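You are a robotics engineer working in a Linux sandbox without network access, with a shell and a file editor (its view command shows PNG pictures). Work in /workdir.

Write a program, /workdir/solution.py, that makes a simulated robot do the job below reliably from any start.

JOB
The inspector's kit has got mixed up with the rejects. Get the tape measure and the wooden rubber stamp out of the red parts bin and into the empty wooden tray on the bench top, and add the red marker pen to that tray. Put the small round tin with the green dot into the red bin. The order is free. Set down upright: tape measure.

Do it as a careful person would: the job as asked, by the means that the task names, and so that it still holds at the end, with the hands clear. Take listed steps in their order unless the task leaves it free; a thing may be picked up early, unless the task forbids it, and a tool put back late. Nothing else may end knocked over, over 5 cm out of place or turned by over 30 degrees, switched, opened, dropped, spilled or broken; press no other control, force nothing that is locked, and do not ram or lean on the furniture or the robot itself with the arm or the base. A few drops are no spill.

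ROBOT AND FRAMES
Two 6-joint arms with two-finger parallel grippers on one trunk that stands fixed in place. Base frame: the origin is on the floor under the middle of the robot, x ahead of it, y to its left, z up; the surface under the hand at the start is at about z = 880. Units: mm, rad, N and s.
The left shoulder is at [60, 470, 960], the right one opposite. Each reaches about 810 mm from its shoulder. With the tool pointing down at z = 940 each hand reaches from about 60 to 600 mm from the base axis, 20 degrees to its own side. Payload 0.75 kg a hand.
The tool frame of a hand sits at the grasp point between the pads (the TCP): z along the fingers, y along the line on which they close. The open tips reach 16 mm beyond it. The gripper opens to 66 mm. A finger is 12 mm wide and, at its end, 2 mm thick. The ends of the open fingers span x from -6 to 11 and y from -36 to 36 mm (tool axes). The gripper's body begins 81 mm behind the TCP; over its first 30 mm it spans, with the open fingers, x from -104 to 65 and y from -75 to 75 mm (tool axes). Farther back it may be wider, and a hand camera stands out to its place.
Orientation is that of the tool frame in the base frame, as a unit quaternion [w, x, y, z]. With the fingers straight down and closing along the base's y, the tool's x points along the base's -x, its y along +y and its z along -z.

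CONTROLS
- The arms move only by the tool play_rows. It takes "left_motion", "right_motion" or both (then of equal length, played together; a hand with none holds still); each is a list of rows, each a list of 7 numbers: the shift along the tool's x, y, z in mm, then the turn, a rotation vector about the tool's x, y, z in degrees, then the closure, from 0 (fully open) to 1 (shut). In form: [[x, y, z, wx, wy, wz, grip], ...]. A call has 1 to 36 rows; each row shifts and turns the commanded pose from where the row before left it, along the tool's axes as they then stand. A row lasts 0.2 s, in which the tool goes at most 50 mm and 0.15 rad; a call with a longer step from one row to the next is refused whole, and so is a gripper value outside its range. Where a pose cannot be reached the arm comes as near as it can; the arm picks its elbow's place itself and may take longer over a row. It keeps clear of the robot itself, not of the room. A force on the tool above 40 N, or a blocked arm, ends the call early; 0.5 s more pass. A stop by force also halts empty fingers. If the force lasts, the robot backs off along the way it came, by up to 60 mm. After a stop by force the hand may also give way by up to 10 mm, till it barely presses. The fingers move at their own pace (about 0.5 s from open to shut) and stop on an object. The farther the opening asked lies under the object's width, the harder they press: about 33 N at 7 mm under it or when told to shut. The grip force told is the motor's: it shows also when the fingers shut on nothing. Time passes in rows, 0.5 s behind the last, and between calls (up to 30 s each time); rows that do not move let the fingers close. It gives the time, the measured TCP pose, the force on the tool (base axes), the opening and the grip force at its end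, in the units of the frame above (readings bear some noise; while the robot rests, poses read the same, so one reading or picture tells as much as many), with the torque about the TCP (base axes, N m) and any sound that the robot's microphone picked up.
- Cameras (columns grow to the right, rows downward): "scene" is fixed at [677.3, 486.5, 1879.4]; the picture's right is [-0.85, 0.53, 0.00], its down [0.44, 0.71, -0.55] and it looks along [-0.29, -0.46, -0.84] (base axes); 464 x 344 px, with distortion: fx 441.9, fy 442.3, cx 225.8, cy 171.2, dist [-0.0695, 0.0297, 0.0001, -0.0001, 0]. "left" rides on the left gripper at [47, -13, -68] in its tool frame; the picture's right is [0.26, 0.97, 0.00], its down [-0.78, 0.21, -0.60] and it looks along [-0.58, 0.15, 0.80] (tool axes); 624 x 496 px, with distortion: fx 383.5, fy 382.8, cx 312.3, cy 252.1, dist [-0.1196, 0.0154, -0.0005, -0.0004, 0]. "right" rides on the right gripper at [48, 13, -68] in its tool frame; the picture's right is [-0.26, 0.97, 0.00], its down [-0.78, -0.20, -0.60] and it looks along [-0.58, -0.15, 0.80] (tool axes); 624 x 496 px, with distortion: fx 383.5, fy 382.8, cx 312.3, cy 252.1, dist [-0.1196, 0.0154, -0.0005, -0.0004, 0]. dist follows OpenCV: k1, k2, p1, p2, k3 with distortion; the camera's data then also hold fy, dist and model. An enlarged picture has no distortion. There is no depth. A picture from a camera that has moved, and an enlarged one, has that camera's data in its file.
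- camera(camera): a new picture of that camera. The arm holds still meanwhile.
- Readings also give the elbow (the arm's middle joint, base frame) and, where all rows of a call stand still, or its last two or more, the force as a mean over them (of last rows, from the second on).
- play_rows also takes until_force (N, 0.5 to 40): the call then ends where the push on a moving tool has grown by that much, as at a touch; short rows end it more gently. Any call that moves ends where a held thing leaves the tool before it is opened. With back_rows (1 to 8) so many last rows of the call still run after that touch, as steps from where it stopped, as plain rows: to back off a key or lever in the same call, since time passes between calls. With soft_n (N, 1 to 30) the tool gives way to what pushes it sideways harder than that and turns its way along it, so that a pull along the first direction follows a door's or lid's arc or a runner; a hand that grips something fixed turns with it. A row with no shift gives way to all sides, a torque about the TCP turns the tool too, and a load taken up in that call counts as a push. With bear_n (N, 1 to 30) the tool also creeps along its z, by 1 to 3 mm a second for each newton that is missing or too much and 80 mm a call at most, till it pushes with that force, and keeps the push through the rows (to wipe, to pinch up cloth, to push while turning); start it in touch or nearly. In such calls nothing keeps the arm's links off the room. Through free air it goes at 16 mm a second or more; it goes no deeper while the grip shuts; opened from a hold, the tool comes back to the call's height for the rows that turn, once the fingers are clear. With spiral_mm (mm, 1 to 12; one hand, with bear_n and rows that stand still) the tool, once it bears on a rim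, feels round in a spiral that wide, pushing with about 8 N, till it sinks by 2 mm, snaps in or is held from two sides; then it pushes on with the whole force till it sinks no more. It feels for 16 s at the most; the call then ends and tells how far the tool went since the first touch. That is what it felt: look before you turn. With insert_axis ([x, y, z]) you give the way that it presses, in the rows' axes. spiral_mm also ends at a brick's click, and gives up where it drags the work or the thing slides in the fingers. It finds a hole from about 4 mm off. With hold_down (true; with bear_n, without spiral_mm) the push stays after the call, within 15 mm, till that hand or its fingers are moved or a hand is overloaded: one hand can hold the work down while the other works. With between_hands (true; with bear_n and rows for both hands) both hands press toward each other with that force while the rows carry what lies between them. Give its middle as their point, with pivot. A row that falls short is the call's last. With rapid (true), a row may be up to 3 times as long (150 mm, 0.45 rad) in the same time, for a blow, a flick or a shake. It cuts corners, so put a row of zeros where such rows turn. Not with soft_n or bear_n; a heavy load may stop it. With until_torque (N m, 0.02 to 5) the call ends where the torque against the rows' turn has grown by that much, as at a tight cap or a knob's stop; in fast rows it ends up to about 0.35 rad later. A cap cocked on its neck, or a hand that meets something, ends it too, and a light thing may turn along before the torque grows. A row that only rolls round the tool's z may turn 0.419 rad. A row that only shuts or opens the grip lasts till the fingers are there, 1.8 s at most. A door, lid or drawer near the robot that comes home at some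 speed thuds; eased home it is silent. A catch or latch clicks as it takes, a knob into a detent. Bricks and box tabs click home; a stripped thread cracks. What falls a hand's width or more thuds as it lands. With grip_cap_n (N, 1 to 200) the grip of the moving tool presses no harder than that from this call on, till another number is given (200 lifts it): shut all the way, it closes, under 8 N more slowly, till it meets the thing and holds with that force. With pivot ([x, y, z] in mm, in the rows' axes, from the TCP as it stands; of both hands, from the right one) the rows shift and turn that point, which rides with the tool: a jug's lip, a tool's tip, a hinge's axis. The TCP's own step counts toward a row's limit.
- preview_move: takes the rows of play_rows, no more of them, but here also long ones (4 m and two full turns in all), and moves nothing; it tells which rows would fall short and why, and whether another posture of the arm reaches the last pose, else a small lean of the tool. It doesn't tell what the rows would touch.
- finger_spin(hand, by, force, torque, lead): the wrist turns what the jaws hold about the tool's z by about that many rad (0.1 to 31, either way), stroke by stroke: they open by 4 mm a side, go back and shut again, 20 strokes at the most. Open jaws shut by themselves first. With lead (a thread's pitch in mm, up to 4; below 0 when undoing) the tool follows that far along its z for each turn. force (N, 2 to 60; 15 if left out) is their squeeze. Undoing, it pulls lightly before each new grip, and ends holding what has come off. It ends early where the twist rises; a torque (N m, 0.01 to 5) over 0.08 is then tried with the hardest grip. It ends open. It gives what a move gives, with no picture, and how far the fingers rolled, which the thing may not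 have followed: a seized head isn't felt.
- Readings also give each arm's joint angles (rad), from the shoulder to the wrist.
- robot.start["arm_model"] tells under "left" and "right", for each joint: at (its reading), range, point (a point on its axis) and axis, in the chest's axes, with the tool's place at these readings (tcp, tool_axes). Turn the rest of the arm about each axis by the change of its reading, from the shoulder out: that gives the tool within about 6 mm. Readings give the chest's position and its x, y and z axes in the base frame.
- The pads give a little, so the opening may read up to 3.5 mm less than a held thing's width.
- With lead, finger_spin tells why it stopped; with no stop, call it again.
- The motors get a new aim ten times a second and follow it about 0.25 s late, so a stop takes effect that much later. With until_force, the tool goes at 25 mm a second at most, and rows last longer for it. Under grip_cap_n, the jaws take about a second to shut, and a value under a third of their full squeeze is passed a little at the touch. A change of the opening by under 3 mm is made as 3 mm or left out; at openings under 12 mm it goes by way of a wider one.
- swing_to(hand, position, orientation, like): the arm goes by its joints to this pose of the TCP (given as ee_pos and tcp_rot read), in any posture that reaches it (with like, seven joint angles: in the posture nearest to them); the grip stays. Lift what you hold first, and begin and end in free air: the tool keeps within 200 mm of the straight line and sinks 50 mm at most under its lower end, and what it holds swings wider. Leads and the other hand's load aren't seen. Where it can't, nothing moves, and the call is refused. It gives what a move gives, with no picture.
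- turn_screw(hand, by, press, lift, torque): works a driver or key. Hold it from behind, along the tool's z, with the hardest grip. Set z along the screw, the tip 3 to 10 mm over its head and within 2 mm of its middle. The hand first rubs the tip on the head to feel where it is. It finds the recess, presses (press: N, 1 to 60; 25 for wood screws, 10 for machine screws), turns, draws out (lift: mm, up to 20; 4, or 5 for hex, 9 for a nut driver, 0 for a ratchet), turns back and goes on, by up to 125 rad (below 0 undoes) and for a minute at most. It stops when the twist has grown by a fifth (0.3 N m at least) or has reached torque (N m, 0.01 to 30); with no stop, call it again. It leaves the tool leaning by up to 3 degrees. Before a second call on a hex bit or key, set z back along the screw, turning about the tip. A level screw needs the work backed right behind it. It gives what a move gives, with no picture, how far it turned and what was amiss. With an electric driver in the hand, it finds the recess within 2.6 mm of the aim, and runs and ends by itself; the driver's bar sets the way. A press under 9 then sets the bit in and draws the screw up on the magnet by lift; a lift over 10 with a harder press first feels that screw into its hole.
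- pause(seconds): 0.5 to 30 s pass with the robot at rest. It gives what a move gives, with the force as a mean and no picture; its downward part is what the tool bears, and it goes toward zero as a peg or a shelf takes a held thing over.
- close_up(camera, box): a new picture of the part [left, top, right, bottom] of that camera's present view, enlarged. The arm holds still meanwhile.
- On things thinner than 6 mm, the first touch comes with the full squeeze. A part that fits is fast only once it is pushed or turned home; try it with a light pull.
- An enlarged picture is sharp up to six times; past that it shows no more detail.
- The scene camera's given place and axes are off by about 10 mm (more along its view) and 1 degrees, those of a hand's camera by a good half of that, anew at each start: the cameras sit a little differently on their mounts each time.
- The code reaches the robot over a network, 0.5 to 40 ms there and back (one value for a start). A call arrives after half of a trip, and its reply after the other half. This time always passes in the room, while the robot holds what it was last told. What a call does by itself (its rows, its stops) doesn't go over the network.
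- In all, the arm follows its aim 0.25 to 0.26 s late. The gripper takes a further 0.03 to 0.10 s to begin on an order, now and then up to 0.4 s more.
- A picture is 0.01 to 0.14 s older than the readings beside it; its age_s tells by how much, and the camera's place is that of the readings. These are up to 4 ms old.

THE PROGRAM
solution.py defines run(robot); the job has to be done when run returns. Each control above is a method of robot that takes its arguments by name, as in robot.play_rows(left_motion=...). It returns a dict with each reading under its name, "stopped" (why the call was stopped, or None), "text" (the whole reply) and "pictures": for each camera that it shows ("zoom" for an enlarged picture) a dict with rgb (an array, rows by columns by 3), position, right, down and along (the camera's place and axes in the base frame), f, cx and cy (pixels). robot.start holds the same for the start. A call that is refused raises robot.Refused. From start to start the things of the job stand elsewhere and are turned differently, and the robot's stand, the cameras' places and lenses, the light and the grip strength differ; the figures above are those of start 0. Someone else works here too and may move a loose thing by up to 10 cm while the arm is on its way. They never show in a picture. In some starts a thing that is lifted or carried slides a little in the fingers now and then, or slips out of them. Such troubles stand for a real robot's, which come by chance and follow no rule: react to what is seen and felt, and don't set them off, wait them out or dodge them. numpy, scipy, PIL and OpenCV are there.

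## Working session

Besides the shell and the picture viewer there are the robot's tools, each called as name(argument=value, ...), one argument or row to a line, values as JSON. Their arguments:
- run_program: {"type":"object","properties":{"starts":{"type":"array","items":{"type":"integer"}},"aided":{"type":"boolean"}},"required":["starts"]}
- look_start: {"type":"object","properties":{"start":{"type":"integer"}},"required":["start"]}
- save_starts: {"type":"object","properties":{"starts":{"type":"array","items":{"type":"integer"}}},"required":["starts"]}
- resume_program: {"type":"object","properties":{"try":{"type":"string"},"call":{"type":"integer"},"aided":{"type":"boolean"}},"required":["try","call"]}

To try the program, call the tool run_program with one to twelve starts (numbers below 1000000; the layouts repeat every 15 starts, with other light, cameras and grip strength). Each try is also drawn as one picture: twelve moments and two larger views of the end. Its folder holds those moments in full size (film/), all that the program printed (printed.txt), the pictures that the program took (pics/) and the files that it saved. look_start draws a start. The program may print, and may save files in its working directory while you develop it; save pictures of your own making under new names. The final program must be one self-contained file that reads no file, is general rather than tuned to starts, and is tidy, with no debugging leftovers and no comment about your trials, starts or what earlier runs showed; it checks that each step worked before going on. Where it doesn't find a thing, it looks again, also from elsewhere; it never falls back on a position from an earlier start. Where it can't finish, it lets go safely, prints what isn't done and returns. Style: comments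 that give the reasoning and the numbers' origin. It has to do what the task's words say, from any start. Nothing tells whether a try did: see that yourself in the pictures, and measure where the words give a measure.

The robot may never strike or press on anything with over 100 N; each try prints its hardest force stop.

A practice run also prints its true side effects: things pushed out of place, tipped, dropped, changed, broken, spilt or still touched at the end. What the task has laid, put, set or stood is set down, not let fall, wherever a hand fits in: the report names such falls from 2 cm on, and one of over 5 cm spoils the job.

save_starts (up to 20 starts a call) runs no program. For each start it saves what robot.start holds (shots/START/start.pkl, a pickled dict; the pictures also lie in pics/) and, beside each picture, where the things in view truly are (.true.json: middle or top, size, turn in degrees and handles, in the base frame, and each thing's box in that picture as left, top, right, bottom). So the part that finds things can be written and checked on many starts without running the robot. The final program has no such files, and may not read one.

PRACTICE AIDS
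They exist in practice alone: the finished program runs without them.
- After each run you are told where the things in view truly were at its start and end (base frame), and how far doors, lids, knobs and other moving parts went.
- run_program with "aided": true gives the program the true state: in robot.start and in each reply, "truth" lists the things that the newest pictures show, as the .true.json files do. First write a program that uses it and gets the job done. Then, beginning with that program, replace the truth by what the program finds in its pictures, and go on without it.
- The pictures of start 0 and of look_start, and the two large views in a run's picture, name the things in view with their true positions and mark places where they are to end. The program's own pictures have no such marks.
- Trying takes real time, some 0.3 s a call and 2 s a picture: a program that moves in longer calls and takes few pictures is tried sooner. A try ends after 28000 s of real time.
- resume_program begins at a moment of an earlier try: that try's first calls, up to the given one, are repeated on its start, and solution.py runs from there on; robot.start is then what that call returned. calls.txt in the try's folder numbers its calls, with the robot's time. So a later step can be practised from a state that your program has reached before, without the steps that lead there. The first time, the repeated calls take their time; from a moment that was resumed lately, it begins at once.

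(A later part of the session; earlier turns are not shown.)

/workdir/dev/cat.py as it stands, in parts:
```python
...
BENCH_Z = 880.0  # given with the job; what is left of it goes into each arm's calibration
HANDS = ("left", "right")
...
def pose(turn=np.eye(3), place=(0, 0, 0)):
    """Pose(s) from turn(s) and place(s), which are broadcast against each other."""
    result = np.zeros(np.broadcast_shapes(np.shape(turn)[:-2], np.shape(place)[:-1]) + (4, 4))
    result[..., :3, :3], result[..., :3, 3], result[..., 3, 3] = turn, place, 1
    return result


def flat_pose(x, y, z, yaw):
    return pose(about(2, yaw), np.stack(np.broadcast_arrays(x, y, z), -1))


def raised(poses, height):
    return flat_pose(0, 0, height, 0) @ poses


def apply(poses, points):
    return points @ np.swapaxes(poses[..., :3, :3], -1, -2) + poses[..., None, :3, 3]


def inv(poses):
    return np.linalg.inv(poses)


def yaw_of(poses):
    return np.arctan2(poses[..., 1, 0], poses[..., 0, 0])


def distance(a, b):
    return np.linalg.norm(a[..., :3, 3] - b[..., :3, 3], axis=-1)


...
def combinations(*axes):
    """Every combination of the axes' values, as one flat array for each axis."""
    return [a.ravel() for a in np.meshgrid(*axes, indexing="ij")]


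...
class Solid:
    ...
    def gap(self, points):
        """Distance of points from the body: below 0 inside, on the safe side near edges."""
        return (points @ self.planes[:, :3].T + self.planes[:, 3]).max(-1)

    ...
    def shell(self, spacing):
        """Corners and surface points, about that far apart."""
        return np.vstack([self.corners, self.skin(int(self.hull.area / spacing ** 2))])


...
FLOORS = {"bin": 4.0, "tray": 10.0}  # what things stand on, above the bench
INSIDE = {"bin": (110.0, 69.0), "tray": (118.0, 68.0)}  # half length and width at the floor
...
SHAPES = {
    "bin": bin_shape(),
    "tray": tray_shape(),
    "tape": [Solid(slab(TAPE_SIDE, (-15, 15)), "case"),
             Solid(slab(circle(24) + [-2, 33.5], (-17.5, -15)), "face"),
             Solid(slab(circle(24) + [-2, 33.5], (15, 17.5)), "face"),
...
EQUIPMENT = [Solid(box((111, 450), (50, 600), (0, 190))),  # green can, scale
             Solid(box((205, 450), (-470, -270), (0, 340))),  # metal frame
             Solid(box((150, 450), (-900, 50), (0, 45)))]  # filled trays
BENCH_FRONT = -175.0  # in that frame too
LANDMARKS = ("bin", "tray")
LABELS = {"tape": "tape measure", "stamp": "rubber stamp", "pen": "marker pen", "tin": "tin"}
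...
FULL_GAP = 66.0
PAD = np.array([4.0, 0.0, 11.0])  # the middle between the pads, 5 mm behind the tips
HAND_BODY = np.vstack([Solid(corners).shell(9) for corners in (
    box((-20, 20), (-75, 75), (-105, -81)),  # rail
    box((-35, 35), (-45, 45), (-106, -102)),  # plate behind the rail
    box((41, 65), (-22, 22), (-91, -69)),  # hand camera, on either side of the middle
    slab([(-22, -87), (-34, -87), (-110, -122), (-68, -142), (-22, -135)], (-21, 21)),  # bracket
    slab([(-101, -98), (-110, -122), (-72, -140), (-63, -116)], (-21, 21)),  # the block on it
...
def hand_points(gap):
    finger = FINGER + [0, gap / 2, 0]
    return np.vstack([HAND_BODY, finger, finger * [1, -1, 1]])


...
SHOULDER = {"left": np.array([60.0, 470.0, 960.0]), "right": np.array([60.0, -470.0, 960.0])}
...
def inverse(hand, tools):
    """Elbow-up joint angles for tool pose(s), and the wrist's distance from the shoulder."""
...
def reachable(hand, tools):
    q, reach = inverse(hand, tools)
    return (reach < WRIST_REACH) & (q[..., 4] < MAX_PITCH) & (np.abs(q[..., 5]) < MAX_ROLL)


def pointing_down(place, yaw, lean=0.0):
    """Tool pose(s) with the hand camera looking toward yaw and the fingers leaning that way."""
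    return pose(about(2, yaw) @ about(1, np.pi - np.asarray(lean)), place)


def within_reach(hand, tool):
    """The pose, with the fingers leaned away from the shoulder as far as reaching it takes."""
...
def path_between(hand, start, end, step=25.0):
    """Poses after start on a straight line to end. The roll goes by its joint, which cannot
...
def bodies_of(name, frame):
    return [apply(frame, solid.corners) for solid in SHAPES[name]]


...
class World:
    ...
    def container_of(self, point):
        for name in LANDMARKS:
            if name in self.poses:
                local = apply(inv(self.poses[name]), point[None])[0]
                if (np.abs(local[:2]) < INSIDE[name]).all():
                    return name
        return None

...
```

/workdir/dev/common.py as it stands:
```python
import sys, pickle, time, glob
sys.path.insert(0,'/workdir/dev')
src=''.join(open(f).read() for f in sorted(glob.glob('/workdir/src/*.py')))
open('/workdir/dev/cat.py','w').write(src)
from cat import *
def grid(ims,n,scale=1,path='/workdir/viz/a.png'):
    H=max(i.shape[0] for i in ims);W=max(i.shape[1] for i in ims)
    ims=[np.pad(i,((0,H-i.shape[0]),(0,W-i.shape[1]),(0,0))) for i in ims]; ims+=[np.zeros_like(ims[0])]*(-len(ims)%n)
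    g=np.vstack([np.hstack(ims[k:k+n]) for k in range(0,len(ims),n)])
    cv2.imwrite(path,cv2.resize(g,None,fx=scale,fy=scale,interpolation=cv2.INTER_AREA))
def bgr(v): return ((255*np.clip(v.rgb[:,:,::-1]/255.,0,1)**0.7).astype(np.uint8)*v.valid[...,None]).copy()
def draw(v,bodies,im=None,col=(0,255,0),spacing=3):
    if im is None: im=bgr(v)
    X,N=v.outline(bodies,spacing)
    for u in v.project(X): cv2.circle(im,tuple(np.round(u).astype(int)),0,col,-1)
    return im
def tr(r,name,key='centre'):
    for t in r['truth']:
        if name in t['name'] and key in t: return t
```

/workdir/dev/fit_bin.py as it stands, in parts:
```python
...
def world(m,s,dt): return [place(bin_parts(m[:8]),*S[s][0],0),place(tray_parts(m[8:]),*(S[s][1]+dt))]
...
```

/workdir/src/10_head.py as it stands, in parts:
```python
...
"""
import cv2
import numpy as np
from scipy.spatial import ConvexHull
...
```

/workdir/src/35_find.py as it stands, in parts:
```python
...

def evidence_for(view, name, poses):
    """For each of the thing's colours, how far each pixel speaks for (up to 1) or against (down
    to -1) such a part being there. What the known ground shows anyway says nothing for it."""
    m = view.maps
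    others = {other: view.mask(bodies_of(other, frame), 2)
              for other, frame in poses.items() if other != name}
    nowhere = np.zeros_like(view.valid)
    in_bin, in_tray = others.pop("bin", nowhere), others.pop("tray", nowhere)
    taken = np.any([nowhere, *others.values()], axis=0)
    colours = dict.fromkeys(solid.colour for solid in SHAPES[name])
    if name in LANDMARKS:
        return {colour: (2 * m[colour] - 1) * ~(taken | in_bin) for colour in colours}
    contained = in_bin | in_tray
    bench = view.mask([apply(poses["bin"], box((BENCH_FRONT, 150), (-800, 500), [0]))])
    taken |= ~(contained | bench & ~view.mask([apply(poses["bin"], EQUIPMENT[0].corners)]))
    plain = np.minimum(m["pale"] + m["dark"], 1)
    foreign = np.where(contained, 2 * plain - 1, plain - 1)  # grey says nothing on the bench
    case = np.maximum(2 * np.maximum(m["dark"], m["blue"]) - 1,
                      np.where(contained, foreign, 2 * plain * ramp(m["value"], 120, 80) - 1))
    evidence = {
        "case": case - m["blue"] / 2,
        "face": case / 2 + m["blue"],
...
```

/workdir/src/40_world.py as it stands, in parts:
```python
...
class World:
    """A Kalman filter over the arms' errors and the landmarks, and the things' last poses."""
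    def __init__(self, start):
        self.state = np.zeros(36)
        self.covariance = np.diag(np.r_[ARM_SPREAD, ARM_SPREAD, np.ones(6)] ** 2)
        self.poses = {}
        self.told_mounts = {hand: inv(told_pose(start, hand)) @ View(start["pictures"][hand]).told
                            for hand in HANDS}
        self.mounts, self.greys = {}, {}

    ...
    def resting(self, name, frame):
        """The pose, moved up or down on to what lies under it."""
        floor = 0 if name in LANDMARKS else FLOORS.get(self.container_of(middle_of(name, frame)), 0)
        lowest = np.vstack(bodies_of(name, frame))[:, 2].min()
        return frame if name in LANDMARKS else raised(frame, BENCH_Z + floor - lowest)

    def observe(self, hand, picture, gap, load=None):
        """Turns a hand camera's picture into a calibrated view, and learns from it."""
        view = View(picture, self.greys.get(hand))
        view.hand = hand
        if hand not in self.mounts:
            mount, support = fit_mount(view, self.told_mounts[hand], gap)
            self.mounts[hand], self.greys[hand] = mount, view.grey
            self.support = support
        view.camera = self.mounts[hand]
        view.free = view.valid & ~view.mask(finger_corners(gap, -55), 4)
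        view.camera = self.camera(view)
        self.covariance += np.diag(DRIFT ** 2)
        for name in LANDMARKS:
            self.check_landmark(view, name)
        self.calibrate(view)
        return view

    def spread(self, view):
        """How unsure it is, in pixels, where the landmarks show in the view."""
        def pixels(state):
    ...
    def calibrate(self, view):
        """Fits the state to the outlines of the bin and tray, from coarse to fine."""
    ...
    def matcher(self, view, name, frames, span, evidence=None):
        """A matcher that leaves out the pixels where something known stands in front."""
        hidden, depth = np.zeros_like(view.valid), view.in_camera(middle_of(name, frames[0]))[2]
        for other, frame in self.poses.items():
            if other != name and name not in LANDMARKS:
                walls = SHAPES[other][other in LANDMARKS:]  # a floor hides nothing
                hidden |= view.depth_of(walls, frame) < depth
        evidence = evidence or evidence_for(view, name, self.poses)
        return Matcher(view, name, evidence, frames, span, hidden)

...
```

```bash
cd /workdir; cat > src/50_plan.py <<'EOF'
# ---------------------------------------------------------------------------------- planning

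ALL_ROUND = np.radians(np.arange(0, 360, 15))
# For each thing: its width between the pads, where the pads' middle goes, the hand's turns on it.
# Tall things are held above their middle, so that they hang upright; on flat ones the tips stay
# some 3 mm off the ground.
GRIPS = {
    "tape": (35.0, (-2, 0, 49), (0, np.pi)),
    "stamp": (26.6, (0, 0, 58), ALL_ROUND),
    "pen": (17.0, (3, 0, 8), (0, np.pi)),
    "tin": (52.0, (0, 0, 7.5), ALL_ROUND),
}
# Each thing's container, in working order: the flat pen goes in before the tall things stand in
# the way, and the bin is empty when the tin comes. The spots (y toward the left arm) leave room
# for the other things; they are a preference only.
GOALS = {"pen": "tray", "tape": "tray", "stamp": "tray", "tin": "bin"}
SPOTS = {"pen": (0, -38), "tape": (-50, 28), "stamp": (50, 28), "tin": (0, 0)}
SHELLS = {name: np.vstack([solid.shell(9) for solid in SHAPES[name]]) for name in GRIPS}
LEAST_ROOM, AMPLE_ROOM = 4.0, 16.0  # the calibrated hand is within about 2 mm of its aim
HOVER = 55.0  # above a grasp, this keeps the tips over every thing's top


def release_gap(name):
    return min(GRIPS[name][0] + 16, FULL_GAP)


def crowding(room):
    return np.where(room < LEAST_ROOM, np.inf, (np.maximum(AMPLE_ROOM - room, 0) / 4) ** 2)


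def strain(hand, tools):
    """A cost that keeps the arm off its limits and the fingers near the vertical."""
    q, reach = inverse(hand, tools)
    cost = (3 * (1 + tools[..., 2, 2]) + (np.maximum(reach - 560, 0) / 25) ** 2
            + (np.maximum(np.abs(q[..., 5]) - 2.5, 0) / 0.3) ** 2 + 0.05 * np.abs(q[..., 5]))
    return np.where(reachable(hand, tools), cost, np.inf)


class Planner:
    """Chooses grasps, set-downs and ways for moving one thing among all the others."""

    def __init__(self, world, name=None):
        self.world, self.name = world, name
        # Floors are left out, as fingertips and things are meant to come close to them.
        self.obstacles = [(inv(frame), SHAPES[other][other in LANDMARKS:])
                          for other, frame in world.poses.items() if other != name]
        if world.anchor is not None:
            self.obstacles.append((inv(world.anchor), EQUIPMENT))

    def room(self, frames, points):
        """For each frame, how far the points that ride with it stay from all obstacles (to 40)."""
        least = np.full(len(frames), 40.0)
        for to_local, solids in self.obstacles:
            local = apply(to_local @ frames, points)
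            for solid in solids:
                low, high = solid.corners.min(0) - 40, solid.corners.max(0) + 40
                i, j = np.nonzero(((local > low) & (local < high)).all(-1))
                np.minimum.at(least, i, solid.gap(local[i, j]))
        return least

    def hand_room(self, tools, gap):
        above_floors = apply(tools, HAND_BODY)[..., 2].min(-1) - BENCH_Z - FLOORS["tray"]
        return np.minimum(self.room(tools, hand_points(gap)), above_floors)

    def shaft_room(self, tools, gap):
        """The hand's room on its way straight down to the poses."""
        return np.min([self.hand_room(raised(tools, h), gap) for h in (0, 25, 50)], axis=0)

    def grasps(self):
        """Tool poses in the thing's frame."""
        _, point, yaws = GRIPS[self.name]
        yaw, lean = combinations(yaws, np.radians(np.arange(-40, 30, 5)))
        return pointing_down(point, yaw, lean) @ pose(place=-PAD)

    def container_spots(self):
        """Upright poses inside the thing's container, with their costs."""
        goal = GOALS[self.name]
        container = self.world.poses[goal]
        if (SHOULDER["left"] - container[:3, 3]) @ container[:3, 1] < 0:
            container = container @ flat_pose(0, 0, 0, np.pi)
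        x, y, yaw = combinations(np.arange(-90, 91, 15), np.arange(-48, 49, 8), ALL_ROUND)
        local = flat_pose(x, y, FLOORS[goal], yaw)
        corners = apply(local, np.vstack(bodies_of(self.name, np.eye(4))))
        inside = (np.abs(corners[..., :2]).max(1) < np.array(INSIDE[goal]) - LEAST_ROOM).all(1)
        cost = np.hypot(x - SPOTS[self.name][0], 2 * (y - SPOTS[self.name][1])) / 40
        if self.name != "tin":
            cost += np.sin(yaw) ** 2 * {"pen": 10, "tape": 3, "stamp": 1}[self.name]
        return container @ local[inside], cost[inside]

    def bench_spots(self):
        """Poses on the open bench, as near to both arms as can be, with their costs."""
        x, y, yaw = combinations(np.arange(BENCH_FRONT + 60, 100, 30), np.arange(-600, 400, 30),
                                 ALL_ROUND)
        spots = self.world.anchor @ flat_pose(x, y, 0, yaw)
        far = np.max([np.linalg.norm(spots[:, :3, 3] - s, axis=1) for s in SHOULDER.values()], 0)
        free = np.array([self.world.container_of(spot[:3, 3]) is None for spot in spots])
        return spots[free], far[free] / 15

    def best_set_down(self, hand, grasps, costs, spots, spot_costs):
        """The cheapest pair of a grasp and a spot, as (cost, grasp, spot)."""
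        spot_costs = spot_costs + crowding(self.room(spots, SHELLS[self.name]))
        spots, spot_costs = spots[spot_costs < np.inf], spot_costs[spot_costs < np.inf]
        i, j = combinations(np.flatnonzero(costs < np.inf), np.arange(len(spots)))
        tools = spots[j] @ grasps[i]
        bound = costs[i] + spot_costs[j] + strain(hand, tools)
        order, best = np.argsort(bound)[:3000], (np.inf, None, None)
        for batch in np.split(order, range(50, len(order), 50)):
            if not len(batch) or bound[batch[0]] >= best[0]:
                break
            total = bound[batch] + crowding(self.hand_room(tools[batch], release_gap(self.name)))
            if total.min() < best[0]:
                k = batch[total.argmin()]
                best = total.min(), grasps[i[k]], spots[j[k]]
        return best

    def best_move(self, spots, spot_costs):
        """The hand, the grasp and the spot that serve best to move the thing, or None."""
        options = []
        grasps = self.grasps()
        tools = self.world.poses[self.name] @ grasps
        for hand in HANDS:
            costs = strain(hand, tools)
            fit = costs < np.inf
            if fit.any():
                costs[fit] += crowding(self.shaft_room(tools[fit], FULL_GAP))
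                costs[np.argsort(costs)[40:]] = np.inf
                options.append((*self.best_set_down(hand, grasps, costs, spots, spot_costs), hand))
        return min(options, key=lambda option: option[0], default=(np.inf, None, None, None))

    def way(self, hand, start, end, load):
        """Legs from start to end: up, across and down, as low as leaves 22 mm of room. The load
        is the points, in the tool frame, of the fingers and of what they hold."""
        best = (-np.inf, None)
        lowest = max(start[2, 3], end[2, 3])
        for extra, pull in zip(*combinations(np.arange(0, max(1210 - lowest, 1), 20), (0, 100))):
            top = [within_reach(hand, raised(tool, lowest + extra - tool[2, 3]))
                   for tool in (start, end)]
            across = path_between(hand, *top)
            if pull:  # a bow toward the robot, away from the tall equipment
                via = within_reach(hand, pose(place=(-pull, 0, 0)) @ across[len(across) // 2])
                across = path_between(hand, top[0], via) + path_between(hand, via, top[1])
            room = self.room(np.array(top[:1] + across), load).min()
            if room > best[0]:
                best = room, [top[0], across, end]
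            if room >= 22:
                break
        return best[1]


EOF
cat > dev/t8.py <<'EOF'
from common import *
import json
np.set_printoptions(suppress=True,linewidth=200,precision=1)
TN={'tape':'tape','stamp':'stamp','pen':'marker','tin':'desiccant','bin':'reject bin','tray':'empty wooden'}
def layout(s):
    T={}
    for f in glob.glob(f'/workdir/shots/{s}/pics/*.true.json'):
        j=json.load(open(f)); j=j if isinstance(j,list) else j.get('things',j)
        for n,k in TN.items():
            t=tr({'truth':j},k)
            if t: T[n]=t
    return T
for s in range(15):
    T=layout(s); print(s,{n:(*t['centre'][:2],t['yaw']) for n,t in T.items() if n not in('stamp',)})
EOF
python3 dev/t8.py; ls runs/006_start1 runs/002_start9
```

```text
0 {'tape': (380.0, 70.0, -90.0), 'pen': (453.0, -427.0, 83.0), 'tin': (296.0, 277.0, -125.0), 'bin': (420.0, 70.0, -90.0), 'tray': (449.0, -99.0, 91.0)}
1 {'tape': (430.0, 120.0, -90.0), 'pen': (409.0, -300.0, 69.0), 'tin': (434.0, 305.0, -132.0), 'bin': (470.0, 120.0, -90.0), 'tray': (399.0, -90.0, 89.0)}
2 {'tape': (380.0, 120.0, -90.0), 'pen': (305.0, -327.0, -4.0), 'tin': (329.0, 369.0, -78.0), 'bin': (420.0, 120.0, -90.0), 'tray': (395.0, -69.0, 76.0)}
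3 {'tape': (380.0, 70.0, -90.0), 'pen': (496.0, -314.0, -75.0), 'tin': (304.0, 302.0, -57.0)}
4 {'tape': (380.0, 70.0, -90.0), 'pen': (432.0, -421.0, 138.0), 'tin': (342.0, 317.0, 131.0), 'bin': (420.0, 70.0, -90.0), 'tray': (409.0, -111.0, 99.0)}
5 {'tape': (430.0, 120.0, -90.0), 'pen': (497.0, -292.0, -57.0), 'tin': (374.0, 389.0, -42.0), 'bin': (470.0, 120.0, -90.0), 'tray': (418.0, -54.0, 95.0)}
6 {'tape': (380.0, 70.0, -90.0), 'pen': (413.0, -321.0, 81.0), 'tin': (378.0, 352.0, -130.0), 'tray': (357.0, -126.0, 77.0)}
7 {'tape': (380.0, 170.0, -90.0), 'pen': (364.0, -209.0, -143.0), 'tin': (350.0, 334.0, 89.0), 'bin': (420.0, 170.0, -90.0), 'tray': (420.0, -30.0, -90.0)}
8 {'tape': (380.0, 120.0, -90.0), 'pen': (473.0, -350.0, -158.0), 'tin': (472.0, 265.0, -83.0), 'bin': (420.0, 120.0, -90.0), 'tray': (420.0, -80.0, -90.0)}
9 {'tape': (380.0, 120.0, -90.0), 'pen': (355.0, -263.0, -64.0), 'tin': (315.0, 301.0, -176.0), 'bin': (420.0, 120.0, -90.0), 'tray': (420.0, -80.0, -90.0)}
10 {'tape': (380.0, 70.0, -90.0), 'pen': (363.0, -269.0, -179.0), 'tin': (369.0, 200.0, -163.0)}
11 {'tape': (380.0, 70.0, -90.0), 'pen': (457.0, -427.0, 97.0), 'tin': (446.0, 283.0, -27.0), 'bin': (420.0, 70.0, -90.0), 'tray': (351.0, -192.0, 146.0)}
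12 {'tape': (380.0, 70.0, -90.0), 'pen': (299.0, -297.0, -109.0), 'tin': (438.0, 367.0, 128.0), 'bin': (420.0, 70.0, -90.0), 'tray': (405.0, -110.0, 92.0)}
13 {'tape': (380.0, 120.0, -90.0), 'pen': (416.0, -222.0, -26.0), 'tin': (471.0, 260.0, -11.0), 'bin': (420.0, 120.0, -90.0), 'tray': (389.0, -76.0, 84.0)}
14 {'tape': (380.0, 70.0, -90.0), 'pen': (314.0, -380.0, 32.0), 'tin': (343.0, 364.0, -27.0), 'tray': (377.0, -188.0, -68.0)}
runs/002_start9:
pics

runs/006_start1:
calls.txt
film
film.png
log.pkl
pics
printed.txt
solution.py
```

```bash
cd /workdir; python3 - <<'EOF'
s=open('src/40_world.py').read()
s=s.replace('''        self.poses = {}
        self.told_mounts''','''        self.poses = {}
        self.anchor = None  # where the bin stood at first, which places the equipment
        self.told_mounts''')
s=s.replace('''        self.calibrate(view)
        return view''','''        self.calibrate(view)
        if "bin" in self.poses and (self.anchor is None
                                    or distance(self.anchor, self.poses["bin"]) < 15):
            self.anchor = self.poses["bin"]
        return view''')
s=s.replace('evidence_for(view, name, self.poses)','evidence_for(view, name, self.poses, self.anchor)')
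open('src/40_world.py','w').write(s)
s=open('src/35_find.py').read()
s=s.replace('def evidence_for(view, name, poses):','def evidence_for(view, name, poses, anchor):').replace('apply(poses["bin"], ','apply(anchor, ')
open('src/35_find.py','w').write(s)
EOF
cat > dev/t8.py <<'EOF'
from common import *
import json
np.set_printoptions(suppress=True,linewidth=200,precision=1)
TN={'tape':'tape','stamp':'stamp','pen':'marker','tin':'desiccant','bin':'reject bin','tray':'empty wooden'}
def layout(s):
    T={}
    for f in glob.glob(f'/workdir/shots/{s}/pics/*.true.json'):
        j=json.load(open(f)); j=j if isinstance(j,list) else j.get('things',j)
        for n,k in TN.items():
            t=tr({'truth':j},k)
            if t: T[n]=(*t['centre'][:2],t['yaw'])
    T['bin']=(T['tape'][0]+40,T['tape'][1],-90); T['stamp']=(T['tape'][0]+85,T['tape'][1],-90)
    T.setdefault('tray',(420,-130,-90))
    w=World(pickle.load(open(f'/workdir/shots/{s}/start.pkl','rb')))
    for n in ('bin','tray'): w.poses[n]=flat_pose(*T[n][:2],880,np.radians(T[n][2]+90))
    for n in LABELS: w.poses[n]=w.resting(n,flat_pose(*T[n][:2],880,np.radians(T[n][2])))
    w.anchor=w.poses['bin']; return w
def desc(t): 
    lean=np.degrees(np.arcsin(t[2,0])); return f"{t[:3,3].round()} yaw{np.degrees(np.arctan2(t[1,1],t[0,1]))-90:.0f} lean{-lean:.0f}"
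if __name__=='__main__':
  for s in map(int,sys.argv[1:]):
    w=layout(s); print('layout',s)
    for n in GOALS:
        for k in range(3):
            t0=time.time(); p=Planner(w,n); c,g,spot,h=p.best_move(*p.container_spots()); direct=c<np.inf
            if not direct: c,g,spot,h=p.best_move(*p.bench_spots())
            if c==np.inf: print('  ',n,'NO PLAN'); break
            a,b=w.poses[n]@g,spot@g
            print(f"  {n} {h} {'' if direct else 'VIA BENCH '}c={c:.1f} pick {desc(a)} room {p.shaft_room(a[None],66)[0]:.0f} | put {desc(b)} room {p.hand_room(b[None],release_gap(n))[0]:.0f} reach {inverse(h,b)[1]:.0f} roll {np.degrees(inverse(h,a)[0][5]):.0f}>{np.degrees(inverse(h,b)[0][5]):.0f} at {(inv(w.poses[GOALS[n]])@spot)[:2,3]} {np.degrees(yaw_of(inv(w.poses[GOALS[n]])@spot)):.0f} {time.time()-t0:.1f}s")
            w.poses[n]=spot
            if direct: break
EOF
python3 dev/t8.py 0 1 2 4 5 6 7 8 11 12 13 14
```

```text
layout 0
  pen right c=1.0 pick [ 454. -420.  899.] yaw83 lean0 room 40 | put [ 456. -123.  909.] yaw1 lean0 room 14 reach 547 roll -76>40 at [ 0. 24.] 180 0.6s
  tape right c=8.1 pick [380.  64. 942.] yaw-90 lean-20 room 7 | put [398. -68. 948.] yaw-179 lean-20 room 12 reach 514 roll 145>-119 at [ 45. -32.] -0 2.1s
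  stamp left VIA BENCH c=47.6 pick [466.  70. 954.] yaw0 lean15 room 15 | put [306. 189. 950.] yaw-60 lean15 room 21 reach 371 roll 50>-15 at [ 138.9 -291.5] 29 4.6s
  stamp left c=12.7 pick [307. 199. 946.] yaw75 lean-30 room 16 | put [ 353. -118.  956.] yaw-224 lean-30 room 15 reach 589 roll 90>-155 at [90. 24.] 90 2.8s
  tin left c=7.4 pick [298. 275. 899.] yaw-35 lean5 room 40 | put [420.  59. 903.] yaw-90 lean5 room 6 reach 552 roll 5>-43 at [ 0. -8.] 180 5.9s
layout 1
  pen right c=1.0 pick [ 412. -293.  899.] yaw69 lean0 room 40 | put [ 406. -114.  909.] yaw-1 lean0 room 14 reach 518 roll -42>47 at [ 0. 24.] 180 0.7s
  tape left c=4.4 pick [430. 129. 943.] yaw90 lean-15 room 11 | put [331. -55. 949.] yaw-196 lean-15 room 24 reach 585 roll 124>-129 at [ 60. -32.] 165 1.1s
  stamp left c=5.4 pick [507. 120. 950.] yaw-180 lean-25 room 10 | put [428. -51. 956.] yaw-256 lean-25 room 16 reach 587 roll -130>154 at [-30. -32.] 15 1.3s
  tin left c=7.4 pick [437. 304. 899.] yaw-27 lean5 room 35 | put [470. 109. 903.] yaw-90 lean5 room 6 reach 553 roll -3>-51 at [ 0. -8.] 165 5.9s
layout 2
  pen right c=1.0 pick [ 312. -327.  899.] yaw-4 lean0 room 40 | put [396. -94. 909.] yaw-14 lean0 room 14 reach 526 roll 33>62 at [ 0. 24.] 180 0.6s
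  tape left c=1.7 pick [380. 116. 943.] yaw-90 lean-10 room 15 | put [354. -33. 949.] yaw-209 lean-10 room 16 reach 583 roll -39>-147 at [ 45. -24.] -15 1.9s
  stamp left c=6.9 pick [457. 120. 950.] yaw-180 lean-25 room 10 | put [442. -49. 956.] yaw-254 lean-25 room 16 reach 593 roll -123>156 at [-45. -24.] 30 1.7s
  tin left c=7.4 pick [332. 368. 899.] yaw-18 lean5 room 40 | put [420. 109. 903.] yaw-90 lean5 room 6 reach 517 roll 3>-47 at [ 0. -8.] -150 5.7s
layout 4
  pen right c=1.0 pick [ 433. -422.  899.] yaw-42 lean0 room 40 | put [ 414. -135.  909.] yaw9 lean0 room 14 reach 510 roll 49>34 at [ 0. 24.] -0 0.6s
  tape right c=7.3 pick [380.  64. 942.] yaw-90 lean-20 room 7 | put [355. -95. 948.] yaw-171 lean-20 room 20 reach 464 roll 145>-124 at [ 45. -24.] -0 2.0s
  stamp left c=23.4 pick [456.  70. 950.] yaw-180 lean-30 room 5 | put [432. -82. 956.] yaw-246 lean-30 room 6 reach 593 roll -117>167 at [-30. -16.] 15 1.9s
  tin left c=7.4 pick [345. 315. 899.] yaw-34 lean5 room 40 | put [420.  59. 903.] yaw-90 lean5 room 6 reach 552 roll -6>-43 at [ 0. -8.] 75 5.8s
layout 5
  pen right c=1.0 pick [ 501. -298.  899.] yaw-57 lean0 room 40 | put [427. -77. 909.] yaw5 lean0 room 14 reach 558 roll 78>42 at [ 0. 24.] 180 0.6s
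  tape left c=2.3 pick [430. 128. 943.] yaw90 lean-10 room 14 | put [348. -28. 949.] yaw-175 lean-10 room 19 reach 591 roll 128>-112 at [ 60. -32.] 180 1.1s
  stamp left c=5.0 pick [507. 120. 950.] yaw-180 lean-25 room 10 | put [446. -27. 956.] yaw-265 lean-25 room 15 reach 588 roll -130>141 at [-30. -16.] -0 1.3s
  tin left c=7.4 pick [377. 388. 899.] yaw-12 lean5 room 40 | put [470. 109. 903.] yaw-90 lean5 room 6 reach 553 roll 3>-51 at [ 0. -8.] -120 5.8s
layout 6
  pen right c=1.0 pick [ 414. -314.  899.] yaw81 lean0 room 40 | put [ 358. -151.  909.] yaw-13 lean0 room 14 reach 461 roll -57>60 at [ 0. 24.] 180 0.7s
  tape left c=4.4 pick [380.  79. 943.] yaw90 lean-15 room 11 | put [296. -85. 949.] yaw-208 lean-15 room 17 reach 592 roll 133>-138 at [ 60. -24.] 165 1.9s
  stamp left c=12.7 pick [457.  70. 950.] yaw-180 lean-25 room 10 | put [380. -82. 956.] yaw-268 lean-25 room 15 reach 592 roll -122>147 at [-15. -40.] 15 2.0s
  tin left c=7.4 pick [381. 351. 899.] yaw-25 lean5 room 40 | put [420.  59. 903.] yaw-90 lean5 room 6 reach 552 roll -5>-43 at [ 0. -8.] 165 5.5s
layout 7
  pen right c=1.0 pick [ 364. -209.  899.] yaw37 lean5 room 40 | put [420. -54. 909.] yaw-0 lean5 room 14 reach 559 roll 4>51 at [  0. -24.] 180 0.4s
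  tape left c=0.7 pick [380. 166. 943.] yaw-90 lean-10 room 15 | put [356.   2. 949.] yaw-180 lean-10 room 20 reach 567 roll -42>-119 at [-60.  32.] 180 1.1s
  stamp left c=2.0 pick [457. 170. 951.] yaw-180 lean-20 room 15 | put [448.   1. 957.] yaw-255 lean-20 room 19 reach 577 roll -131>151 at [30. 24.] -165 1.8s
  tin left c=7.4 pick [352. 336. 899.] yaw44 lean5 room 17 | put [420. 159. 903.] yaw-90 lean5 room 6 reach 486 roll 75>-52 at [ 0. -8.] -45 6.0s
layout 8
  pen right c=1.0 pick [ 474. -350.  899.] yaw22 lean0 room 40 | put [ 421. -104.  909.] yaw-0 lean0 room 14 reach 535 roll -6>45 at [  0. -24.] 180 0.4s
  tape left c=4.4 pick [380. 115. 943.] yaw-90 lean-15 room 11 | put [355. -47. 949.] yaw-195 lean-15 room 17 reach 589 roll -38>-131 at [-60.  32.] 165 1.9s
  stamp left c=5.7 pick [457. 120. 950.] yaw-180 lean-25 room 10 | put [448. -40. 956.] yaw-255 lean-25 room 16 reach 591 roll -123>153 at [30. 32.] -165 1.7s
  tin left VIA BENCH c=51.3 pick [467. 272. 895.] yaw-233 lean-30 room 18 | put [307. 249. 895.] yaw75 lean-30 room 19 reach 319 roll 123>75 at [-115.  120.] -135 8.7s
  tin left VIA BENCH c=50.9 pick [304. 241. 899.] yaw-45 lean25 room 18 | put [304. 241. 899.] yaw-45 lean25 room 18 reach 278 roll -4>-4 at [-115.  120.] -135 8.3s
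  tin left VIA BENCH c=50.9 pick [304. 241. 899.] yaw-45 lean25 room 18 | put [304. 241. 899.] yaw-45 lean25 room 18 reach 278 roll -4>-4 at [-115.  120.] -135 8.4s
layout 11
  pen right c=1.0 pick [ 457. -428.  899.] yaw-83 lean0 room 40 | put [ 371. -205.  909.] yaw56 lean0 room 14 reach 435 roll 89>-16 at [-0. 24.] -0 0.5s
  tape right c=7.2 pick [380.  64. 942.] yaw-90 lean-20 room 7 | put [ 302. -207.  948.] yaw56 lean-20 room 25 reach 460 roll 145>-7 at [ 45. -32.] 180 2.0s
  stamp left c=11.8 pick [456.  70. 950.] yaw-180 lean-30 room 5 | put [ 344. -115.  956.] yaw-214 lean-30 room 15 reach 591 roll -117>-142 at [-60. -40.] -0 2.1s
  tin left c=7.6 pick [443. 281. 899.] yaw-147 lean5 room 15 | put [420.  59. 903.] yaw-90 lean5 room 6 reach 552 roll -124>-43 at [ 0. -8.] 30 6.1s
layout 12
  pen right c=1.0 pick [ 299. -296.  899.] yaw71 lean0 room 40 | put [ 407. -134.  909.] yaw2 lean0 room 14 reach 505 roll -35>42 at [ 0. 24.] -0 0.7s
  tape right c=7.3 pick [380.  64. 942.] yaw-90 lean-20 room 7 | put [339. -88. 948.] yaw-178 lean-20 room 16 reach 468 roll 145>-114 at [ 60. -24.] -0 2.1s
  stamp left c=21.9 pick [456.  70. 950.] yaw-180 lean-30 room 5 | put [417. -85. 956.] yaw-253 lean-30 room 7 reach 589 roll -117>159 at [-15. -16.] 15 2.2s
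  tin left c=7.4 pick [439. 364. 899.] yaw-67 lean5 room 18 | put [420.  59. 903.] yaw-90 lean5 room 6 reach 552 roll -56>-43 at [ 0. -8.] 105 6.1s
layout 13
  pen right c=1.0 pick [ 422. -225.  899.] yaw-26 lean0 room 18 | put [ 393. -101.  909.] yaw-6 lean0 room 14 reach 519 roll 60>54 at [-0. 24.] 180 0.6s
  tape left c=1.7 pick [380. 116. 943.] yaw-90 lean-10 room 15 | put [329. -38. 949.] yaw-186 lean-10 room 19 reach 586 roll -39>-121 at [ 60. -32.] -0 2.0s
  stamp left c=3.6 pick [457. 120. 951.] yaw-180 lean-20 room 15 | put [421. -40. 957.] yaw-261 lean-20 room 22 reach 594 roll -128>150 at [-30. -32.] 15 1.7s
  tin left VIA BENCH c=51.3 pick [466. 267. 895.] yaw-236 lean-30 room 16 | put [307. 249. 895.] yaw75 lean-30 room 19 reach 319 roll 120>75 at [-115.  120.] -60 8.8s
  tin left VIA BENCH c=50.9 pick [304. 241. 899.] yaw-45 lean25 room 18 | put [304. 241. 899.] yaw-45 lean25 room 18 reach 278 roll -4>-4 at [-115.  120.] -60 8.6s
  tin left VIA BENCH c=50.9 pick [304. 241. 899.] yaw-45 lean25 room 18 | put [304. 241. 899.] yaw-45 lean25 room 18 reach 278 roll -4>-4 at [-115.  120.] -60 9.1s
layout 14
  pen right c=1.0 pick [ 320. -376.  899.] yaw32 lean0 room 23 | put [ 392. -208.  909.] yaw22 lean0 room 14 reach 449 roll -12>16 at [ -0. -24.] 0 0.4s
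  tape right c=7.2 pick [380.  64. 942.] yaw-90 lean-20 room 7 | put [ 331. -181.  948.] yaw22 lean-20 room 25 reach 492 roll 145>21 at [-45.  24.] 0 2.4s
  stamp left VIA BENCH c=41.7 pick [465.  70. 954.] yaw0 lean20 room 15 | put [305. -80. 950.] yaw-30 lean20 room 14 reach 576 roll 53>42 at [-26.3 127.1] -142 5.2s
  stamp right c=0.3 pick [306. -76. 949.] yaw75 lean0 room 30 | put [ 413. -146.  959.] yaw37 lean0 room 36 reach 518 roll -17>6 at [45. 24.] 180 3.1s
  tin left c=7.4 pick [346. 363. 899.] yaw-27 lean5 room 40 | put [420.  59. 903.] yaw-90 lean5 room 6 reach 552 roll -7>-43 at [ 0. -8.] -90 5.7s
```

```bash
cd /workdir; python3 - <<'EOF'
s=open('src/50_plan.py').read()
a=s.index('class Planner:'); b=s.index('    def hand_room')
s=s[:a]+'''class Planner:
    """Chooses grasps, set-downs and ways for moving one thing among all the others."""

    CELL, ORIGIN, SIZE = 2.5, np.array([140.0, -680.0, BENCH_Z]), (224, 544, 152)

    def __init__(self, world, name=None):
        """Fills a grid over the bench with the distance to the nearest obstacle, up to 30 mm.
        Floors are left out, as fingertips and things are meant to come close to them."""
        self.world, self.name = world, name
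        self.field = np.full(self.SIZE, 30, np.float32)
        obstacles = [(frame, solid) for other, frame in world.poses.items() if other != name
                     for solid in SHAPES[other][other in LANDMARKS:]]
        if world.anchor is not None:
            obstacles += [(world.anchor, solid) for solid in EQUIPMENT]
        for frame, solid in obstacles:
            corners = apply(frame, solid.corners)
            low, high = self.cell(corners.min(0) - 30), self.cell(corners.max(0) + 30) + 1
            x, y, z = np.ix_(*(start + self.CELL * np.arange(a, b)
                               for start, a, b in zip(self.ORIGIN, low, high)))
            gap = reduce(np.maximum, (np.float32(a * x + b * y) + np.float32(c * z + d)
                                      for a, b, c, d in solid.planes @ inv(frame)))
            part = self.field[tuple(map(slice, low, high))]
            np.minimum(part, gap, out=part)

    def cell(self, points):
        cells = ((points - self.ORIGIN) / self.CELL + 0.5).astype(np.int32)
        return np.clip(cells, 0, np.array(self.SIZE) - 1)

    def room(self, frames, points):
        """For each frame, how far the points that ride with it stay from all obstacles."""
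        return np.concatenate([
            self.field[tuple(self.cell(apply(batch, points)).T)].min(0)
            for batch in np.split(frames, range(200, len(frames), 200))])

'''+s[b:]
s=s.replace('''        order, best = np.argsort(bound)[:3000], (np.inf, None, None)
''','''        fit = bound < np.inf
        bound[fit] += crowding(self.room(tools[fit], HAND_BODY[::30]))  # quick and too lenient
        order, best = np.argsort(bound), (np.inf, None, None)
''')
s=s.replace('''        bound = costs[i] + spot_costs[j] + strain(hand, tools)
''','''        base = costs[i] + spot_costs[j] + strain(hand, tools)
        bound = base.copy()
''')
s=s.replace("total = bound[batch] + crowding","total = base[batch] + crowding")
s=s.replace('''                costs[np.argsort(costs)[40:]] = np.inf
''','''                by_lean = costs.reshape(-1, len(LEANS))  # the best few turns for each lean will do
                by_lean[by_lean > np.sort(by_lean, 0)[:1 if self.name == "tin" else 3][-1]] = np.inf
''')
s=s.replace("combinations(yaws, np.radians(np.arange(-40, 30, 5)))","combinations(yaws, LEANS)")
s=s.replace("# For each thing: its width","LEANS = np.radians(np.arange(-40, 30, 5))  # beyond +25 degrees the thing is out of the picture\n# For each thing: its width")
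s=s.replace('GOALS = {"pen": "tray", "tape": "tray", "stamp": "tray", "tin": "bin"}','GOALS = {"pen": "tray", "stamp": "tray", "tape": "tray", "tin": "bin"}')
open('src/50_plan.py','w').write(s)
s=open('src/10_head.py').read()
s=s.replace('import cv2\n','from functools import reduce\n\nimport cv2\n')
open('src/10_head.py','w').write(s)
EOF
python3 dev/t8.py 0 1 4 6 8 11 12 14
```

```text
layout 0
  pen right c=1.0 pick [ 453. -428.  899.] yaw-97 lean0 room 30 | put [ 450. -123.  909.] yaw1 lean0 room 14 reach 543 roll 103>41 at [ 0. 24.] -0 0.2s
  stamp left c=7.7 pick [457.  70. 950.] yaw-180 lean-25 room 10 | put [389. -76. 956.] yaw-269 lean-25 room 15 reach 593 roll -122>144 at [ 60. -16.] -0 0.2s
  tape right c=9.4 pick [380.  64. 942.] yaw-90 lean-20 room 8 | put [473. -75. 948.] yaw-179 lean-20 room 12 reach 552 roll 145>-129 at [-30. -24.] -0 0.1s
  tin left c=3.9 pick [298. 276. 899.] yaw-35 lean10 room 30 | put [420.  52. 903.] yaw-90 lean10 room 9 reach 544 roll 6>-45 at [  0. -16.] 180 0.4s
layout 1
  pen right c=0.9 pick [ 412. -293.  899.] yaw69 lean-5 room 30 | put [ 391. -114.  909.] yaw-181 lean-5 room 15 reach 497 roll -39>-129 at [ 0. 24.] -0 0.1s
  stamp left c=3.4 pick [515. 120. 954.] yaw0 lean20 room 14 | put [354. -65. 960.] yaw-76 lean20 room 16 reach 576 roll 45>-18 at [ 45. -24.] 15 0.1s
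  tape left VIA BENCH c=53.5 pick [430. 117. 944.] yaw-90 lean-5 room 18 | put [356. 267. 940.] yaw-60 lean-5 room 20 reach 415 roll -45>-24 at [  50.3 -359.2] 121 0.4s
  tape left c=5.0 pick [349. 280. 936.] yaw-240 lean-35 room 28 | put [433. -64. 946.] yaw-196 lean-35 room 15 reach 586 roll 112>-128 at [-45. -24.] 165 0.1s
  tin left c=3.9 pick [436. 304. 899.] yaw-27 lean10 room 30 | put [470. 102. 903.] yaw-90 lean10 room 9 reach 547 roll -4>-53 at [  0. -16.] 165 0.3s
layout 4
  pen right c=0.9 pick [ 432. -421.  899.] yaw-42 lean5 room 30 | put [ 413. -135.  909.] yaw9 lean5 room 15 reach 495 roll 54>37 at [ 0. 24.] -0 0.1s
  stamp left c=5.3 pick [457.  70. 951.] yaw-180 lean-20 room 14 | put [358. -79. 957.] yaw-261 lean-20 room 19 reach 591 roll -126>158 at [ 45. -32.] -0 0.2s
  tape right c=9.5 pick [380.  64. 942.] yaw-90 lean-20 room 8 | put [445. -89. 948.] yaw-171 lean-20 room 17 reach 519 roll 145>-135 at [-45. -16.] -0 0.1s
  tin left c=3.9 pick [344. 316. 899.] yaw-34 lean10 room 30 | put [420.  52. 903.] yaw-90 lean10 room 9 reach 544 roll -7>-45 at [  0. -16.] 75 0.4s
layout 6
  pen right c=0.9 pick [ 414. -314.  899.] yaw81 lean0 room 30 | put [ 358. -151.  909.] yaw-13 lean0 room 15 reach 461 roll -57>60 at [ 0. 24.] 180 0.2s
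  stamp left c=3.9 pick [457.  70. 951.] yaw-180 lean-20 room 14 | put [307. -74. 957.] yaw77 lean-20 room 17 reach 575 roll -126>136 at [ 60. -32.] -0 0.2s
  tape right c=8.5 pick [380.  64. 942.] yaw-90 lean-20 room 8 | put [ 397. -111.  948.] yaw-13 lean-20 room 25 reach 559 roll 145>54 at [-30. -24.] 180 0.1s
  tin left c=3.9 pick [380. 351. 899.] yaw-25 lean10 room 30 | put [420.  52. 903.] yaw-90 lean10 room 9 reach 544 roll -6>-45 at [  0. -16.] 165 0.3s
layout 8
  pen right c=1.1 pick [ 474. -350.  899.] yaw22 lean0 room 30 | put [421. -96. 909.] yaw-0 lean0 room 20 reach 541 roll -6>46 at [  0. -16.] 180 0.1s
  stamp left c=3.4 pick [457. 120. 951.] yaw-180 lean-20 room 14 | put [375. -40. 957.] yaw90 lean-20 room 22 reach 573 roll -128>143 at [-45.  32.] 180 0.2s
  tape left c=26.5 pick [380. 130. 942.] yaw90 lean-20 room 6 | put [330. -94. 948.] yaw90 lean-20 room 7 reach 592 roll 122>151 at [-90. -24.] -90 0.1s
  tin left c=12.9 pick [471. 266. 899.] yaw-38 lean25 room 8 | put [419.  89. 903.] yaw-60 lean25 room 6 reach 459 roll -22>-22 at [  0. -32.] -105 0.4s
layout 11
  pen right c=1.0 pick [ 456. -421.  899.] yaw-263 lean5 room 30 | put [ 374. -200.  909.] yaw56 lean5 room 14 reach 424 roll -95>-17 at [-0. 24.] 180 0.2s
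  stamp left c=11.7 pick [456.  70. 950.] yaw-180 lean-30 room 5 | put [ 352. -118.  956.] yaw-229 lean-30 room 14 reach 585 roll -117>-161 at [-60. -32.] -15 0.2s
  tape right c=6.7 pick [380.  64. 942.] yaw-90 lean-20 room 8 | put [ 302. -207.  948.] yaw56 lean-20 room 25 reach 460 roll 145>-7 at [ 45. -32.] 180 0.1s
  tin left c=3.9 pick [447. 281. 899.] yaw-57 lean10 room 18 | put [420.  52. 903.] yaw-90 lean10 room 9 reach 544 roll -37>-45 at [  0. -16.] -60 0.4s
layout 12
  pen right c=0.8 pick [ 299. -296.  899.] yaw71 lean0 room 30 | put [ 407. -134.  909.] yaw2 lean0 room 15 reach 505 roll -35>42 at [ 0. 24.] -0 0.1s
  stamp left c=4.5 pick [457.  70. 951.] yaw-180 lean-20 room 14 | put [344. -73. 957.] yaw-268 lean-20 room 15 reach 582 roll -126>150 at [ 60. -32.] -0 0.2s
  tape right c=8.8 pick [380.  64. 942.] yaw-90 lean-20 room 8 | put [429. -87. 948.] yaw-163 lean-20 room 20 reach 505 roll 145>-142 at [-30. -24.] 15 0.1s
  tin left c=3.9 pick [439. 365. 899.] yaw-52 lean10 room 21 | put [420.  52. 903.] yaw-90 lean10 room 9 reach 544 roll -44>-45 at [  0. -16.] 90 0.3s
layout 14
  pen right c=0.9 pick [ 320. -376.  899.] yaw32 lean0 room 23 | put [ 392. -208.  909.] yaw22 lean0 room 14 reach 449 roll -12>16 at [ -0. -24.] 0 0.2s
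  stamp left VIA BENCH c=41.6 pick [465.  70. 954.] yaw0 lean20 room 14 | put [305. -80. 950.] yaw-30 lean20 room 15 reach 576 roll 53>42 at [-26.3 127.1] -142 0.6s
  stamp right c=0.3 pick [306. -76. 949.] yaw75 lean0 room 30 | put [ 413. -146.  959.] yaw37 lean0 room 30 reach 518 roll -17>6 at [45. 24.] 180 0.3s
  tape right c=6.7 pick [380.  64. 942.] yaw-90 lean-20 room 8 | put [ 331. -181.  948.] yaw22 lean-20 room 25 reach 492 roll 145>21 at [-45.  24.] 0 0.1s
  tin left c=3.9 pick [345. 363. 899.] yaw-27 lean10 room 30 | put [420.  52. 903.] yaw-90 lean10 room 9 reach 544 roll -8>-45 at [  0. -16.] -90 0.4s
```

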